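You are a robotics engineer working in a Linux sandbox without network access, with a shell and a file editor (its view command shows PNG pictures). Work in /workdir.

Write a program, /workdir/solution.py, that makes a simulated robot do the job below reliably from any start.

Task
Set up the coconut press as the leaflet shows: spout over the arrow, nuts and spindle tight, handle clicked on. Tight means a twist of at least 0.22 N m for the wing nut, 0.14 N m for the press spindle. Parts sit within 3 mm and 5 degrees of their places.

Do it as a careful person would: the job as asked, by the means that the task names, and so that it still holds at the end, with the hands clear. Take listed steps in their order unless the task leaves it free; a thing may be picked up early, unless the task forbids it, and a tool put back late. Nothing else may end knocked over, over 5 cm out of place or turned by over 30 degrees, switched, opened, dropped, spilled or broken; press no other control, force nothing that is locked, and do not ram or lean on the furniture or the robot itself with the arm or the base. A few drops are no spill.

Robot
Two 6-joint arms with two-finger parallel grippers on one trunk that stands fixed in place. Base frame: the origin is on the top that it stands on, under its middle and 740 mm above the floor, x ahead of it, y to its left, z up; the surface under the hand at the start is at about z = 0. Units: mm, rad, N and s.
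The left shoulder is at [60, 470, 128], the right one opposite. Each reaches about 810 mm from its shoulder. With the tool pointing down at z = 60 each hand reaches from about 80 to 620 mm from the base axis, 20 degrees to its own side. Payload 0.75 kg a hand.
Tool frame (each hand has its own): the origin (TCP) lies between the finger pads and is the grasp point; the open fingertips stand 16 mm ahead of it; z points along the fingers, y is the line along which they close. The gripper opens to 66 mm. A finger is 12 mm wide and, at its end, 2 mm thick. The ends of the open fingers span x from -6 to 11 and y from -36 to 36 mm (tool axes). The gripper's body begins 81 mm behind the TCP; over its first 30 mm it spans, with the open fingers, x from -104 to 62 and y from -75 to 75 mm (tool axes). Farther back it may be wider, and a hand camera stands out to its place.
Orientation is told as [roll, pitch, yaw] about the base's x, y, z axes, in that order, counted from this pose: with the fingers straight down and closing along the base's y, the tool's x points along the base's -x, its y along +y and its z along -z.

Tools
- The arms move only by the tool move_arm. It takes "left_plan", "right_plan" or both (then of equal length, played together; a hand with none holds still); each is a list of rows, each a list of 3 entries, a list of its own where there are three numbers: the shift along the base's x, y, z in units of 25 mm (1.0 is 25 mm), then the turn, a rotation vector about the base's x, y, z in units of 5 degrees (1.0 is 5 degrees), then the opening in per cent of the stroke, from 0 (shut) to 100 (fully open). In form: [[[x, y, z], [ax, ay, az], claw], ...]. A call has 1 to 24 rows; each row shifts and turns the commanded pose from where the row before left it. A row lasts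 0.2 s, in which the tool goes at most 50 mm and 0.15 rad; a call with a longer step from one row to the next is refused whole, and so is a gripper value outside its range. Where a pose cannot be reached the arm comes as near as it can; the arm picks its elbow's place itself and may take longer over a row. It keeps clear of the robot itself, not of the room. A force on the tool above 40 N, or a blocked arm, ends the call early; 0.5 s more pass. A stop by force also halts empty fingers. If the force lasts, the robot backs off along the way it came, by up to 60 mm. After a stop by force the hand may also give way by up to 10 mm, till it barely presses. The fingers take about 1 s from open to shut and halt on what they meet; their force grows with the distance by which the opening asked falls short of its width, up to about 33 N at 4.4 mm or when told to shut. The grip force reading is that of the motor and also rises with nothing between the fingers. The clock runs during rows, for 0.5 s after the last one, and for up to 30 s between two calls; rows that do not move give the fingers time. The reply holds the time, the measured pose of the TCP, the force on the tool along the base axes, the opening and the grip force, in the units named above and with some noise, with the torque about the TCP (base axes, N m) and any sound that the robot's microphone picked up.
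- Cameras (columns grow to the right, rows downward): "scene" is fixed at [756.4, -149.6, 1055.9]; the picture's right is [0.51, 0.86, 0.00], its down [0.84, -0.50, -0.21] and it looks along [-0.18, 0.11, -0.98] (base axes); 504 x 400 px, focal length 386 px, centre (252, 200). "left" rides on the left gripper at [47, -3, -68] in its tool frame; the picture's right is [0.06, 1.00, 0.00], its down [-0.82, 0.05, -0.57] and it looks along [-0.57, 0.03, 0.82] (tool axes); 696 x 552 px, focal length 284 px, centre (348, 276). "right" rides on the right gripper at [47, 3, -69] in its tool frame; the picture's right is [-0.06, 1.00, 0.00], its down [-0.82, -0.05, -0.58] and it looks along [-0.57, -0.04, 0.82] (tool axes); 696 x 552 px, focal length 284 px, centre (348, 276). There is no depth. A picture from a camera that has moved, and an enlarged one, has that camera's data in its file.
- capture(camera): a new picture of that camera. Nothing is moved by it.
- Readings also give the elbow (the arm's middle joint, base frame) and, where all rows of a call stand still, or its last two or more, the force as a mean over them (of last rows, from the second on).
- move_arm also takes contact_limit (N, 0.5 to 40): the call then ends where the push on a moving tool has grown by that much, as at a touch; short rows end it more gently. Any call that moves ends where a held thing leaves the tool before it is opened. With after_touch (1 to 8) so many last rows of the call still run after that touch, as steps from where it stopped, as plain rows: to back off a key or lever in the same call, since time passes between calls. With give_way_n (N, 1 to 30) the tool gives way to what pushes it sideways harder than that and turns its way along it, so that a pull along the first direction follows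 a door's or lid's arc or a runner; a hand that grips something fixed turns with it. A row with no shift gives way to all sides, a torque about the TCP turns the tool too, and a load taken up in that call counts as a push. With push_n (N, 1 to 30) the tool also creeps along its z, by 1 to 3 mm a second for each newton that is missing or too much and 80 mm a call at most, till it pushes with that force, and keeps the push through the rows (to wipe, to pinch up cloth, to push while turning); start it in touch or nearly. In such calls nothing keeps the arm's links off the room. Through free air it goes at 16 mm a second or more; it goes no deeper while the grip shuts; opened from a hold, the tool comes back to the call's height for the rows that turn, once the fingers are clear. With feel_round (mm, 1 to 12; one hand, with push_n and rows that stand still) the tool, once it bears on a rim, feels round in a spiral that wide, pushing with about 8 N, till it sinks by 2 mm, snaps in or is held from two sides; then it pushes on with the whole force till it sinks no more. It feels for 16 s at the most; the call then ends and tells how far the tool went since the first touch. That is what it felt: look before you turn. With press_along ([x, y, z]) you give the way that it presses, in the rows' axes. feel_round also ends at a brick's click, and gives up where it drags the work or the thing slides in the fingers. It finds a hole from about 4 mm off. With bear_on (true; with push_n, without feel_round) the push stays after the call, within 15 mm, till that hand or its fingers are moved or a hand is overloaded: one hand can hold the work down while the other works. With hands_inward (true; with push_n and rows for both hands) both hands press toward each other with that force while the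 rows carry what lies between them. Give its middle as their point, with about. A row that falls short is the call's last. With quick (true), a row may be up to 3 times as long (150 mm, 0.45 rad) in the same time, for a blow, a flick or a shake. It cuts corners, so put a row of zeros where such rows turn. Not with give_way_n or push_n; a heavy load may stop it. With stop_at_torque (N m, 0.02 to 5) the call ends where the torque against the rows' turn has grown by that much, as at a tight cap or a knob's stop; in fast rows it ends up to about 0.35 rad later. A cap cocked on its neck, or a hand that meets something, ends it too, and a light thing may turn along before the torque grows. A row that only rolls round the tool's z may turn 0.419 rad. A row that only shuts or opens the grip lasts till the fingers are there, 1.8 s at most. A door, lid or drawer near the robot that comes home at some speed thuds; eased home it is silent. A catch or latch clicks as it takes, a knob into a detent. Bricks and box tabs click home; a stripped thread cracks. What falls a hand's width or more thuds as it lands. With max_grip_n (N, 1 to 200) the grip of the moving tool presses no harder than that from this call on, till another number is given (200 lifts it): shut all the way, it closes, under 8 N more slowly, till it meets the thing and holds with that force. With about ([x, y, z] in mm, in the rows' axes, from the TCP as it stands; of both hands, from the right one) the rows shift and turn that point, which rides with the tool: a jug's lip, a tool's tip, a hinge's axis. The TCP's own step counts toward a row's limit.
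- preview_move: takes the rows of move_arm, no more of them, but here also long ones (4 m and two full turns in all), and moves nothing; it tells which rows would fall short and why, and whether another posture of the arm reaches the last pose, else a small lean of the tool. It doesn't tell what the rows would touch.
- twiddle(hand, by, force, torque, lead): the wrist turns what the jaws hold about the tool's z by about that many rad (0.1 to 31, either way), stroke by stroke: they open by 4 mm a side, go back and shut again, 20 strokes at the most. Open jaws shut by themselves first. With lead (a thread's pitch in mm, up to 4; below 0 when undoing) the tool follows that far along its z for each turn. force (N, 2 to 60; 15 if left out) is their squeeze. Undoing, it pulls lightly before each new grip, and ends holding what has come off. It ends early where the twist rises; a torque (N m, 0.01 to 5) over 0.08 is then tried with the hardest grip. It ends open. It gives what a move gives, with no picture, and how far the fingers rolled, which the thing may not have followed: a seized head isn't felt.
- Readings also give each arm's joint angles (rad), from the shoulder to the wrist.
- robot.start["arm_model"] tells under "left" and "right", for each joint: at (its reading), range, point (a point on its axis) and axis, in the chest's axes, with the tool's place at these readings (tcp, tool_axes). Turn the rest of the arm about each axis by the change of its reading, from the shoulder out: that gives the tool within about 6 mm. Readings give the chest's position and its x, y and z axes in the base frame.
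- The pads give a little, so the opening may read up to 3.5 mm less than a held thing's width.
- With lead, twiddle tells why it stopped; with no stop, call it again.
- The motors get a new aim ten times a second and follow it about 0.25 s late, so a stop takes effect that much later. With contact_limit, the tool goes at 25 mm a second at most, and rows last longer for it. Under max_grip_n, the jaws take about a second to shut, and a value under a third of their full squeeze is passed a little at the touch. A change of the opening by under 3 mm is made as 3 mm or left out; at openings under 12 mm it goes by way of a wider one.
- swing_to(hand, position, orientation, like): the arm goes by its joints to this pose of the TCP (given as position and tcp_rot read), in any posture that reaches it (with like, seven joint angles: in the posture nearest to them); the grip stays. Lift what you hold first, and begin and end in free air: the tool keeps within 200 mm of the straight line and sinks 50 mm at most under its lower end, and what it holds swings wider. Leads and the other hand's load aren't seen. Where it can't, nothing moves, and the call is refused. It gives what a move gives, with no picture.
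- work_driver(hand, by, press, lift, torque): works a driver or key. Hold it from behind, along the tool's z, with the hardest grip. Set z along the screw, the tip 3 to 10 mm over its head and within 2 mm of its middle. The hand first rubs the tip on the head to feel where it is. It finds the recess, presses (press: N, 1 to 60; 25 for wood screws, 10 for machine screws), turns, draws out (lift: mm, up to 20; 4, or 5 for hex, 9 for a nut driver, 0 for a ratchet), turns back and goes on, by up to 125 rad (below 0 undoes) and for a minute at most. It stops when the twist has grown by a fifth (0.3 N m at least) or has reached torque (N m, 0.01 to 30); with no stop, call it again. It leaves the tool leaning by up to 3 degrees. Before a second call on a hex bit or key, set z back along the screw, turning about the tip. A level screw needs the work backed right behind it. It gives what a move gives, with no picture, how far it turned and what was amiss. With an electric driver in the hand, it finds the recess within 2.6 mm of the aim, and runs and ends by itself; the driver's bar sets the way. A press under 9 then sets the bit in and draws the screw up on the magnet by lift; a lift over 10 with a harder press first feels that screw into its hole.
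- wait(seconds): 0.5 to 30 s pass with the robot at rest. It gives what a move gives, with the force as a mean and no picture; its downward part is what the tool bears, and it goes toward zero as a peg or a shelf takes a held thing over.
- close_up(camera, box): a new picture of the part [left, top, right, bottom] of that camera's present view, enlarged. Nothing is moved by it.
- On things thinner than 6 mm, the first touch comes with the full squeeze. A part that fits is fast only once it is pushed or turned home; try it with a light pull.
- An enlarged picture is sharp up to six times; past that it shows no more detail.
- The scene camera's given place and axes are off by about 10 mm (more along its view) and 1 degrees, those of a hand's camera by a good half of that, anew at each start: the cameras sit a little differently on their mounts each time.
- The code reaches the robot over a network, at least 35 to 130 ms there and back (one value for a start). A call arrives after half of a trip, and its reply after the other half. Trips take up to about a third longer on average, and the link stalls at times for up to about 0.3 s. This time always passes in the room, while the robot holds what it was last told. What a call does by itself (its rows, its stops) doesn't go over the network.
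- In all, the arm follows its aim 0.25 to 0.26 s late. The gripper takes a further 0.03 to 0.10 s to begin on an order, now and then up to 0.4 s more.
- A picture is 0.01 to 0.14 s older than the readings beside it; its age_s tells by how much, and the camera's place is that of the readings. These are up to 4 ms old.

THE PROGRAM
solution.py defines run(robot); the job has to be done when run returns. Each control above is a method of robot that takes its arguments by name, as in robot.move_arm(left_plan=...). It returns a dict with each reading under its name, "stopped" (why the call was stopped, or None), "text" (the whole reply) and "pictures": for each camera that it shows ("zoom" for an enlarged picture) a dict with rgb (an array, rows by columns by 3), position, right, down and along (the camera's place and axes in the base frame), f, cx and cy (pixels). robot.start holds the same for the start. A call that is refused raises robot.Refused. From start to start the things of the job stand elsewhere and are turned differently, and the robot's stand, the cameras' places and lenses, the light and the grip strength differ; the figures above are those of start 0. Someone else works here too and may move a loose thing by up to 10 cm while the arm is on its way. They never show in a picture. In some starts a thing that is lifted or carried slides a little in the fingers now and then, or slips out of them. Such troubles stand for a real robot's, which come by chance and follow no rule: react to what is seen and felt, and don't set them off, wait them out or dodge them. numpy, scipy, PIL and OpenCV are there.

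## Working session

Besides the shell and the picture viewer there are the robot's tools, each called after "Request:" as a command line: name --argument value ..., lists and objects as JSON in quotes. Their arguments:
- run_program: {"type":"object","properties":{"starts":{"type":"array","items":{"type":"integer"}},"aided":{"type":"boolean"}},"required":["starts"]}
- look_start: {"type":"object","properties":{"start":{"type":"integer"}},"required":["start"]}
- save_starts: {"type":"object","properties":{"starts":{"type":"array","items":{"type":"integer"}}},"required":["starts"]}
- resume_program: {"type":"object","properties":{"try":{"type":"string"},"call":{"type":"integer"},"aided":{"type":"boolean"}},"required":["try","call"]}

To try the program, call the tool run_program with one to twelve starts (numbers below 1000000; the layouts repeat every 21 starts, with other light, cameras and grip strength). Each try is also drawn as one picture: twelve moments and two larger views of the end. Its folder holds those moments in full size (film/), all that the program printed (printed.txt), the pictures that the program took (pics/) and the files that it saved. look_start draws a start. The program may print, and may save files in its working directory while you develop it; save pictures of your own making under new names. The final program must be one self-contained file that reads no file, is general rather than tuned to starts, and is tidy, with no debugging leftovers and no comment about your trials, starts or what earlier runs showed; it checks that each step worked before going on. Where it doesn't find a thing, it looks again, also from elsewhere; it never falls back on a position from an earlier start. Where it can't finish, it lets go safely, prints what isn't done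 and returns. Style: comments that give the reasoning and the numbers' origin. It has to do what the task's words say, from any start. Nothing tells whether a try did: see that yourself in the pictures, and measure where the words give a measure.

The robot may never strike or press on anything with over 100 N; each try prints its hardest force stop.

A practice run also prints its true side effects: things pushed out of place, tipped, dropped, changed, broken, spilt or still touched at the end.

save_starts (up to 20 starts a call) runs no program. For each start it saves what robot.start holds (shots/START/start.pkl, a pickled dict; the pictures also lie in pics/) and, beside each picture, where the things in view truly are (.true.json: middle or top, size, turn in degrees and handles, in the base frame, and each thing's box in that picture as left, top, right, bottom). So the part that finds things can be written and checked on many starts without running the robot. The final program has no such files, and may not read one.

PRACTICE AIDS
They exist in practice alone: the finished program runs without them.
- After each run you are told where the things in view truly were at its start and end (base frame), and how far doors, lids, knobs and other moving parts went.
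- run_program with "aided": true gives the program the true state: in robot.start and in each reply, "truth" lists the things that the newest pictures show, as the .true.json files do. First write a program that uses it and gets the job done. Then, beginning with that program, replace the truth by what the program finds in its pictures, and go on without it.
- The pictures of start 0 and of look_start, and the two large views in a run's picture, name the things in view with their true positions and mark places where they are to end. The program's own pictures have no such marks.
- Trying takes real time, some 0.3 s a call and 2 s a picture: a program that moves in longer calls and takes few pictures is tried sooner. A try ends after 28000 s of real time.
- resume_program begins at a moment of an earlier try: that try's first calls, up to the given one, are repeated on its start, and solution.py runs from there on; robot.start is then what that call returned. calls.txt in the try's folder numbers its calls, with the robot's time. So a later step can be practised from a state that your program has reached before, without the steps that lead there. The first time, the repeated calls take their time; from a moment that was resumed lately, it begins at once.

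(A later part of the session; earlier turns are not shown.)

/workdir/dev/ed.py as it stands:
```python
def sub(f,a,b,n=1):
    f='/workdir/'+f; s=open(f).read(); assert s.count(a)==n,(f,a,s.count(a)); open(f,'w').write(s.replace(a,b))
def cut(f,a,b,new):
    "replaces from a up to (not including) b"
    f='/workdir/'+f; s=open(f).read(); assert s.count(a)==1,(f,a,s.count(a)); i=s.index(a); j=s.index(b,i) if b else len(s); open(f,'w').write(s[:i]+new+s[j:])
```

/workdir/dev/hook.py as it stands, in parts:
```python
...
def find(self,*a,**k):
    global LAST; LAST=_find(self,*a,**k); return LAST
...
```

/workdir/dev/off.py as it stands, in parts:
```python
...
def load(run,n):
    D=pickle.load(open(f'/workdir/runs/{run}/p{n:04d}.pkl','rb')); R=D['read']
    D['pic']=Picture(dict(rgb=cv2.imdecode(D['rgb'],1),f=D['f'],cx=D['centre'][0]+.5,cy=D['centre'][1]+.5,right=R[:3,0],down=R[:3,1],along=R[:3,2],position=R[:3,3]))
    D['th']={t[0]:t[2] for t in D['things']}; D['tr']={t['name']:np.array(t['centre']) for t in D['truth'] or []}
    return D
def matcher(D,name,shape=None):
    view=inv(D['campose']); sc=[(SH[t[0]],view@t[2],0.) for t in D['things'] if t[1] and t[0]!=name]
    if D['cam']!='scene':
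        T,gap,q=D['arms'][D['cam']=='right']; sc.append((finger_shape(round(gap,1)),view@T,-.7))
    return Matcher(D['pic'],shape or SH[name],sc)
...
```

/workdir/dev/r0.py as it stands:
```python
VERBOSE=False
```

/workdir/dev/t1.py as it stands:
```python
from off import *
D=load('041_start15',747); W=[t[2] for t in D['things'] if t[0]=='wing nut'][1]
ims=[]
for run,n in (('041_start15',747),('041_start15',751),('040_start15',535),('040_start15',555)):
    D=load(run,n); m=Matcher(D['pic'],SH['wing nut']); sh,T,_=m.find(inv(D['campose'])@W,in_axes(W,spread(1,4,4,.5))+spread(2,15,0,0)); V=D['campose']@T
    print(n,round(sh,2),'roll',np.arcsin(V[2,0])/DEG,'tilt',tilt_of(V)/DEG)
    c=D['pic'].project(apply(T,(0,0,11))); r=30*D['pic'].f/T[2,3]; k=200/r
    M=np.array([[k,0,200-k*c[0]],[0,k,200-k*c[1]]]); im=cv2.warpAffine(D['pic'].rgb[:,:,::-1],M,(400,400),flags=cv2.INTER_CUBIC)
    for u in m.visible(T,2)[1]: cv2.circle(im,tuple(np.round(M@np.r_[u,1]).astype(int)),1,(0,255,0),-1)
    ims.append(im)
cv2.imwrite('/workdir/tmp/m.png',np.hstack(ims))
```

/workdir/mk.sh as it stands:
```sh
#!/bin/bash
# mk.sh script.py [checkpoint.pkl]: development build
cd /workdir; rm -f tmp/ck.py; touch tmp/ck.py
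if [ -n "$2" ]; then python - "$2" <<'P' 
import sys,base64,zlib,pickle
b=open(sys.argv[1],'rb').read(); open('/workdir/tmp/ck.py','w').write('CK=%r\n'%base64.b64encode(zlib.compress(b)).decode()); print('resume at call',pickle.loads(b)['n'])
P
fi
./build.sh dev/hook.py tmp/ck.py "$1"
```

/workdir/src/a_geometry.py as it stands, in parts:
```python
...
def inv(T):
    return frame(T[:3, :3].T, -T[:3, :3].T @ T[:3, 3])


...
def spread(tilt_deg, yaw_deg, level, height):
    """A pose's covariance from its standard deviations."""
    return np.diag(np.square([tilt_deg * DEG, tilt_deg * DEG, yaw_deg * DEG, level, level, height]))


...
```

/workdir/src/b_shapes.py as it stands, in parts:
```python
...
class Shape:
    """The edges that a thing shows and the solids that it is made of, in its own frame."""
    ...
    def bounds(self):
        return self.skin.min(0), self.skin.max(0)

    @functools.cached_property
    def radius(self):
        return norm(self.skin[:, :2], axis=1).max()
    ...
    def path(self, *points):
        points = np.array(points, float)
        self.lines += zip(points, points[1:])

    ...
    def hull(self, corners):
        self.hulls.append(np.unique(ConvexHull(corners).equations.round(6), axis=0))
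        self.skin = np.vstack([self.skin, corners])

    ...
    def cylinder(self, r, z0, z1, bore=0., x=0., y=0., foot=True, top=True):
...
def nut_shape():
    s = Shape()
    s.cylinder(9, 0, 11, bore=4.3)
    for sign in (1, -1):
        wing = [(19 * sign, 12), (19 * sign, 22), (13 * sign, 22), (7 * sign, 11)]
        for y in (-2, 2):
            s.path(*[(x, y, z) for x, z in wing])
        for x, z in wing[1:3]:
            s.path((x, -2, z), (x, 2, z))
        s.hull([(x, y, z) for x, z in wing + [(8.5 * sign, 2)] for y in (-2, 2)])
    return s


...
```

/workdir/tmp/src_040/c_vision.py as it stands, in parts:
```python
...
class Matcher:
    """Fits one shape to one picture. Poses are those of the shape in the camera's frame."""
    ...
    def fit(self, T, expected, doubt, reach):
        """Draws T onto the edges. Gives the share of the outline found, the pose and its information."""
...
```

View /workdir/tmp/m.png

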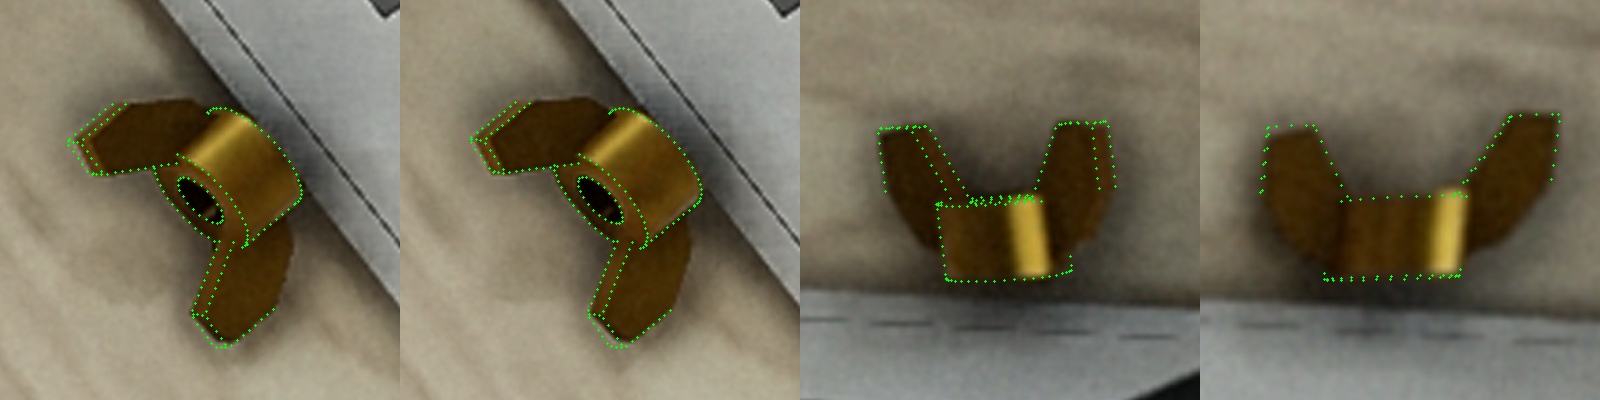

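```bash
cd /workdir; python - <<'E'
import sys; sys.path.insert(0,'dev')
from ed import *
cut('src/b_shapes.py',"        wing = [(19 * sign, 12)","    return s\n\n\ndef spindle_shape","""        wing = [(x * sign, z) for x, z in ((8.8, 3.5), (14, 5.2), (19, 13), (19, 22), (13, 22), (7, 11))]
        for y in (-2, 2):
            s.path(*[(x, y, z) for x, z in wing])
        for x, z in wing[3:5]:
            s.path((x, -2, z), (x, 2, z))
        s.hull([(x, y, z) for x, z in wing for y in (-2, 2)])
""")
E
./mk.sh dev/r0.py; cd dev; python t1.py; cat > t2.py <<'E'
from off import *
for run,n in (('040_start15',353),('040_start15',498),('040_start15',517),('040_start15',382),('040_start19',476),('040_start19',550),('040_start1',425)):
    D=load(run,n); view=inv(D['campose']); t=min([t for t in D['things'] if t[0]=='wing nut'],key=lambda t:norm((view@t[2])[:3,3]))
    print(run,n,round(matcher(D,'wing nut').find(view@t[2],3*t[3]+spread(1,3,1,1))[0],2))
E
python t2.py
```

```text
2204 solution.py
747 0.57 roll -16.679486896799066 tilt 91.1176292965314
751 0.6 roll -16.992600900063838 tilt 91.07200674471936
535 0.58 roll -20.573787423310243 tilt 90.8486308503939
555 0.59 roll -22.821912899279084 tilt 90.61765722383248
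040_start15 353 0.74
040_start15 498 0.78
040_start15 517 0.76
040_start15 382 0.71
040_start19 476 0.7
040_start19 550 0.71
040_start1 425 0.76
```

View /workdir/tmp/m.png

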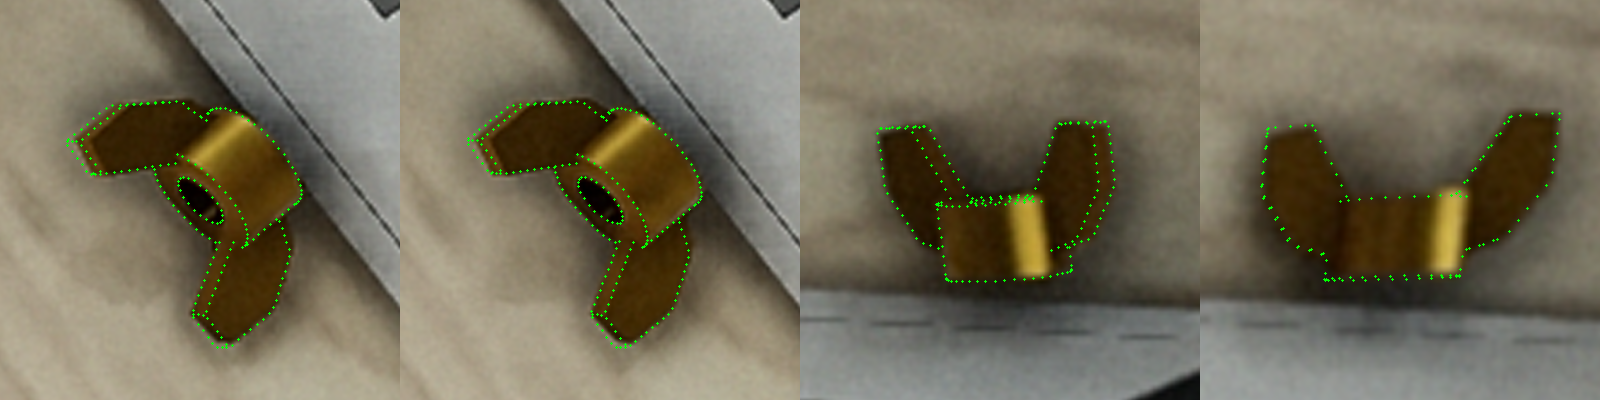

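```bash
cd /workdir/dev; cat > t2.py <<'E'
from off import *
def nut(p):
    s = Shape(); s.cylinder(9, 0, 11, bore=4.3)
    for sign in (1, -1):
        wing = [(x * sign, z) for x, z in ((8.8, p[0]), (p[1], p[2]), (19, p[3]), (19, 22), (13, 22), (7, 11))]
        for y in (-2, 2): s.path(*[(x, y, z) for x, z in wing])
        for x, z in wing[3:5]: s.path((x, -2, z), (x, 2, z))
        s.hull([(x, y, z) for x, z in wing for y in (-2, 2)])
    return s
C=[]
for run,n in (('040_start15',353),('040_start15',498),('040_start15',517),('040_start15',382),('040_start19',476),('040_start19',550),('040_start1',425)):
    D=load(run,n); view=inv(D['campose']); t=min([t for t in D['things'] if t[0]=='wing nut'],key=lambda t:norm((view@t[2])[:3,3]))
    m=matcher(D,'wing nut'); C.append((m,m.find(view@t[2],3*t[3]+spread(1,3,1,1))[1]))
def score(p):
    s=nut(p); return np.mean([Matcher(m.picture,s,m.screens).fit(T,T,spread(1,1,1,1),4)[0] for m,T in C])
p=np.array([3.5,14,5.2,13]); b=score(p); print(b)
for st in (1,1,.5,.5,.25):
    for k in range(4):
        for d in (st,-st):
            q=p.copy(); q[k]+=d; v=score(q)
            if v>b: p,b=q,v; break
    print(p.round(2).tolist(),b)
E
OMP_NUM_THREADS=1 python t2.py
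```

```text
0.7389983366340745
[4.5, 15.0, 5.2, 12.0] 0.7853075832284265
[3.5, 15.0, 5.2, 12.0] 0.7857039115730303
[3.0, 15.0, 5.2, 12.0] 0.7885134488787341
[2.5, 15.0, 5.2, 12.0] 0.7952471061443571
[2.25, 15.0, 4.95, 12.0] 0.8002916771752665
```

```bash
cd /workdir; sed -i 's/((8.8, 3.5), (14, 5.2), (19, 13), /((8.8, 2.5), (15, 5), (19, 12), /' src/b_shapes.py; ./mk.sh dev/r0.py
```

```text
2204 solution.py
```

Request:
run_program --starts '[10,12,19,24]' --aided true

```text
start 10: the program ran to its end; ended at 1299 s after 927 calls; force stops 0; side effects: none; picture: runs/042_start10/film.png
truly, at the start (base frame, mm): coconut press base middle [524.0, 72.0, 80.0], turned 104.0 degrees; drip pan middle [613.0, -196.0, 23.0], turned -92.0 degrees; pierced basket middle [363.0, -362.0, 40.0], turned -90.0 degrees; grated coconut bundle middle [498.0, -329.0, 38.0], turned -78.0 degrees; pressing plate middle [622.0, -323.0, 28.0], turned 4.0 degrees; cross beam middle [654.0, 337.0, 41.0], turned 92.0 degrees; wing nut middle [577.0, 270.0, 40.0], turned 92.0 degrees; wing nut middle [574.0, 344.0, 40.0], turned 92.0 degrees; press spindle middle [491.0, 412.0, 49.0], turned 92.0 degrees; red press handle middle [475.0, 301.0, 37.0], turned 92.0 degrees; coconut press leaflet middle [196.0, 71.0, 133.0], turned 96.0 degrees; press parts board middle [530.0, -235.0, 5.0], turned 90.0 degrees
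truly, at the end (base frame, mm): coconut press base middle [372.0, 33.0, 80.0], turned 95.0 degrees; drip pan middle [387.0, 34.0, 31.0], turned 95.0 degrees; pierced basket middle [370.0, 33.0, 57.0], turned -71.0 degrees; pressing plate middle [369.0, 33.0, 95.0], turned -23.0 degrees; cross beam middle [372.0, 34.0, 145.0], turned 95.0 degrees; wing nut middle [378.0, -39.0, 162.0], turned 4.0 degrees; wing nut middle [365.0, 105.0, 162.0], turned 25.0 degrees; press spindle middle [372.0, 34.0, 158.0], turned 32.0 degrees; red press handle middle [372.0, 34.0, 196.0], turned 122.0 degrees; press parts rack middle [554.0, 354.0, 15.0], turned 92.0 degrees; press parts board middle [530.0, -235.0, 5.0], turned 90.0 degrees

start 12: the program ran to its end; ended at 1130 s after 742 calls; force stops 0; side effects: none; picture: runs/042_start12/film.png
truly, at the start (base frame, mm): coconut press base middle [527.0, 70.0, 80.0], turned 97.0 degrees; drip pan middle [573.0, -202.0, 23.0], turned 175.0 degrees; pierced basket middle [480.0, -328.0, 45.0], turned 89.0 degrees; grated coconut bundle middle [384.0, -326.0, 28.0], turned 16.0 degrees; pressing plate middle [573.0, -356.0, 28.0], turned 102.0 degrees; cross beam middle [653.0, 313.0, 41.0], turned 85.0 degrees; wing nut middle [567.0, 256.0, 40.0], turned 85.0 degrees; wing nut middle [574.0, 331.0, 40.0], turned 85.0 degrees; press spindle middle [501.0, 408.0, 49.0], turned 85.0 degrees; red press handle middle [471.0, 300.0, 37.0], turned 85.0 degrees; coconut press leaflet middle [178.0, 47.0, 133.0], turned 86.0 degrees; press parts board middle [566.0, -259.0, 5.0], turned 89.0 degrees; press parts rack middle [555.0, 342.0, 15.0], turned 85.0 degrees
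truly, at the end (base frame, mm): coconut press base middle [346.0, 29.0, 80.0], turned 86.0 degrees; drip pan middle [360.0, 28.0, 31.0], turned 86.0 degrees; pierced basket middle [345.0, 28.0, 57.0], turned 163.0 degrees; pressing plate middle [344.0, 27.0, 95.0], turned 145.0 degrees; cross beam middle [346.0, 28.0, 145.0], turned 86.0 degrees; wing nut middle [351.0, 100.0, 162.0], turned 24.0 degrees; wing nut middle [341.0, -43.0, 162.0], turned 9.0 degrees; press spindle middle [346.0, 28.0, 158.0], turned 39.0 degrees; red press handle middle [346.0, 28.0, 196.0], turned 130.0 degrees; press parts rack middle [555.0, 342.0, 15.0], turned 85.0 degrees; press parts board middle [566.0, -259.0, 5.0], turned 89.0 degrees

start 19: the program ran to its end; ended at 1249 s after 864 calls; force stops 0; side effects: none; picture: runs/042_start19/film.png
truly, at the start (base frame, mm): coconut press base middle [515.0, 67.0, 80.0], turned 96.0 degrees; drip pan middle [637.0, -161.0, 23.0], turned -153.0 degrees; pierced basket middle [382.0, -298.0, 45.0], turned -133.0 degrees; grated coconut bundle middle [517.0, -184.0, 38.0], turned -88.0 degrees; pressing plate middle [593.0, -318.0, 28.0], turned -104.0 degrees; cross beam middle [654.0, 304.0, 41.0], turned 88.0 degrees; wing nut middle [571.0, 242.0, 40.0], turned 88.0 degrees; wing nut middle [574.0, 317.0, 40.0], turned 88.0 degrees; press spindle middle [497.0, 390.0, 49.0], turned 88.0 degrees; red press handle middle [473.0, 281.0, 37.0], turned 88.0 degrees; coconut press leaflet middle [185.0, 39.0, 133.0], turned 95.0 degrees; press parts board middle [530.0, -235.0, 5.0], turned 90.0 degrees
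truly, at the end (base frame, mm): coconut press base middle [360.0, 27.0, 80.0], turned 94.0 degrees; drip pan middle [373.0, 27.0, 31.0], turned 95.0 degrees; pierced basket middle [359.0, 26.0, 57.0], turned -111.0 degrees; pressing plate middle [358.0, 26.0, 95.0], turned -145.0 degrees; cross beam middle [360.0, 27.0, 145.0], turned 95.0 degrees; wing nut middle [355.0, 99.0, 162.0], turned 24.0 degrees; wing nut middle [365.0, -45.0, 162.0], turned 6.0 degrees; press spindle middle [360.0, 27.0, 158.0], turned 29.0 degrees; red press handle middle [360.0, 27.0, 196.0], turned 119.0 degrees; press parts rack middle [555.0, 328.0, 15.0], turned 88.0 degrees; press parts board middle [530.0, -235.0, 5.0], turned 90.0 degrees

start 24: the program ran to its end; ended at 1194 s after 818 calls; force stops 0; side effects: none; picture: runs/042_start24/film.png
truly, at the start (base frame, mm): coconut press base middle [524.0, -23.0, 80.0], turned 100.0 degrees; drip pan middle [593.0, -272.0, 23.0], turned -27.0 degrees; pierced basket middle [394.0, -362.0, 45.0], turned 81.0 degrees; grated coconut bundle middle [412.0, -460.0, 38.0], turned 73.0 degrees; pressing plate middle [546.0, -423.0, 28.0], turned 4.0 degrees; cross beam middle [647.0, 223.0, 41.0], turned 92.0 degrees; wing nut middle [570.0, 155.0, 40.0], turned 92.0 degrees; wing nut middle [567.0, 230.0, 40.0], turned 92.0 degrees; press spindle middle [485.0, 297.0, 49.0], turned 92.0 degrees; red press handle middle [469.0, 186.0, 37.0], turned 92.0 degrees; coconut press leaflet middle [210.0, -19.0, 133.0], turned 88.0 degrees; press parts board middle [530.0, -335.0, 5.0], turned 90.0 degrees; press parts rack middle [547.0, 239.0, 15.0], turned 92.0 degrees
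truly, at the end (base frame, mm): coconut press base middle [379.0, -24.0, 80.0], turned 87.0 degrees; drip pan middle [394.0, -24.0, 31.0], turned 87.0 degrees; pierced basket middle [379.0, -25.0, 57.0], turned 141.0 degrees; pressing plate middle [378.0, -26.0, 95.0], turned 61.0 degrees; cross beam middle [379.0, -24.0, 145.0], turned 87.0 degrees; wing nut middle [375.0, -96.0, 162.0], turned 15.0 degrees; wing nut middle [382.0, 48.0, 162.0], turned 21.0 degrees; press spindle middle [379.0, -24.0, 158.0], turned 117.0 degrees; red press handle middle [379.0, -24.0, 196.0], turned 117.0 degrees; press parts board middle [530.0, -335.0, 5.0], turned 90.0 degrees; press parts rack middle [546.0, 239.0, 15.0], turned 92.0 degrees
```

```bash
cd /workdir; ls runs | tail -8; for d in runs/042_*; do echo "=== $d"; grep -v '^\s*$' $d/printed.txt | cut -c1-170 | grep -n -i -E "ALL DONE|mishap|drag|centred|slide|tight|check|not done|give|fail" | head -50; done
```

```text
040_start21
040_start23
040_start26
041_start15
042_start10
042_start12
042_start19
042_start24
=== runs/042_start10
51:   drag [1.5 4.3] TRUE rel [-1. -3. 50.] yaw -168.0 tilt 0
53:   drag [0.8 2.9] TRUE rel [-1. -2. 50.] yaw -168.0 tilt 0
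55:   centred tilt 0.0 yaw 0.0 off 0.6 h 0.1 xy [-0.4 -0.5]  TRUE rel [ 0. -1. 50.] yaw -168.0 tilt 0
106:   [542] tighten drag 0.07: 0.01/23.9 0.04/23.9 0.01/23.9 0.05/23.9 0.02/23.9 0.04/23.9 0.09/24.3 0.34/24.8 0.51/25.7 -> True lean 0
128:   [687] tighten drag 0.08: 0.03/23.8 0.05/23.8 0.04/23.8 0.05/23.8 0.05/23.8 0.03/23.8 0.07/24.0 0.43/24.6 -> True lean 0
147:   [859] tighten drag 0.06: 0.21/9.5 0.23/9.5 0.28/9.5 0.26/9.5 0.26/9.5 0.30/9.5 0.28/9.5 0.42/9.8 -> True lean 2
173:ALL DONE
=== runs/042_start12
47:   drag [ 4.4 -1. ] TRUE rel [-3.  0. 50.] yaw -89.0 tilt 0
48:   centred tilt 0.0 yaw 0.0 off 0.6 h -0.0 xy [0.3 0.5]  TRUE rel [ 0.  1. 50.] yaw -88.0 tilt 0
97:   [409] tighten drag 0.09: 0.04/23.8 0.05/23.8 0.04/23.8 0.04/23.8 0.05/24.0 0.06/24.1 0.05/24.0 0.05/23.6 0.02/23.6 0.03/23.6 0.21/24.5 0.42/25.3 -> True lean 1
114:   [528] tighten drag 0.08: 0.02/23.8 0.04/23.8 0.04/23.8 0.05/23.8 0.09/24.1 0.15/24.5 0.16/24.5 0.38/24.7 0.55/24.7 -> True lean 0
133:   [669] tighten drag 0.08: 0.25/9.5 0.25/9.5 0.24/9.5 0.28/9.5 0.32/9.5 0.27/9.5 0.48/9.5 -> True lean 0
156:ALL DONE
=== runs/042_start19
45:   drag [ 3.2 -0.7] TRUE rel [-3.  0. 50.] yaw -132.0 tilt 0
46:   centred tilt 0.0 yaw 0.0 off 0.7 h 0.1 xy [ 0.5 -0.5]  TRUE rel [ 1.  0. 50.] yaw -131.0 tilt 0
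97:   [465] tighten drag 0.08: 0.03/23.8 0.06/23.8 0.03/23.8 0.05/23.8 0.07/23.8 0.04/23.8 0.34/24.1 0.35/24.5 0.40/24.5 0.50/24.5 -> True lean 1
118:   [587] tighten drag 0.08: 0.02/24.1 0.06/24.1 0.06/24.1 0.03/24.1 0.02/24.1 0.13/24.5 0.11/24.5 0.24/18.0 0.05/24.5 0.14/24.8 0.11/24.8 0.46/25.2 -> True lean 0
147:   [794] tighten drag 0.09: 0.21/9.5 0.26/9.5 0.29/9.5 0.26/9.5 0.30/9.5 0.29/9.5 0.43/9.9 -> True lean 2
177:ALL DONE
=== runs/042_start24
37:   drag [3.7 2.8] TRUE rel [-3. -2. 50.] yaw 88.0 tilt 0
39:   drag [3.  1.7] TRUE rel [-2.  0. 50.] yaw 88.0 tilt 0
40:   centred tilt 0.0 yaw 0.0 off 0.5 h -0.1 xy [0.5 0.2]  TRUE rel [ 0.  1. 50.] yaw 88.0 tilt 0
82:   [425] tighten drag 0.07: 0.02/24.0 0.05/24.0 0.04/24.0 0.03/24.0 0.04/24.0 0.06/24.2 0.11/24.2 0.32/24.7 0.40/24.7 0.46/25.2 -> True lean 0
101:   [566] tighten drag 0.08: 0.03/24.0 0.03/24.0 0.06/24.0 0.03/24.0 0.03/24.0 0.08/24.0 0.10/24.2 0.46/24.7 -> True lean 0
121:   [744] tighten drag 0.10: 0.23/9.6 0.20/9.6 0.28/9.6 0.26/9.6 0.31/9.6 0.31/9.6 0.33/9.6 0.33/9.6 0.38/10.1 -> True lean 5
144:ALL DONE
```

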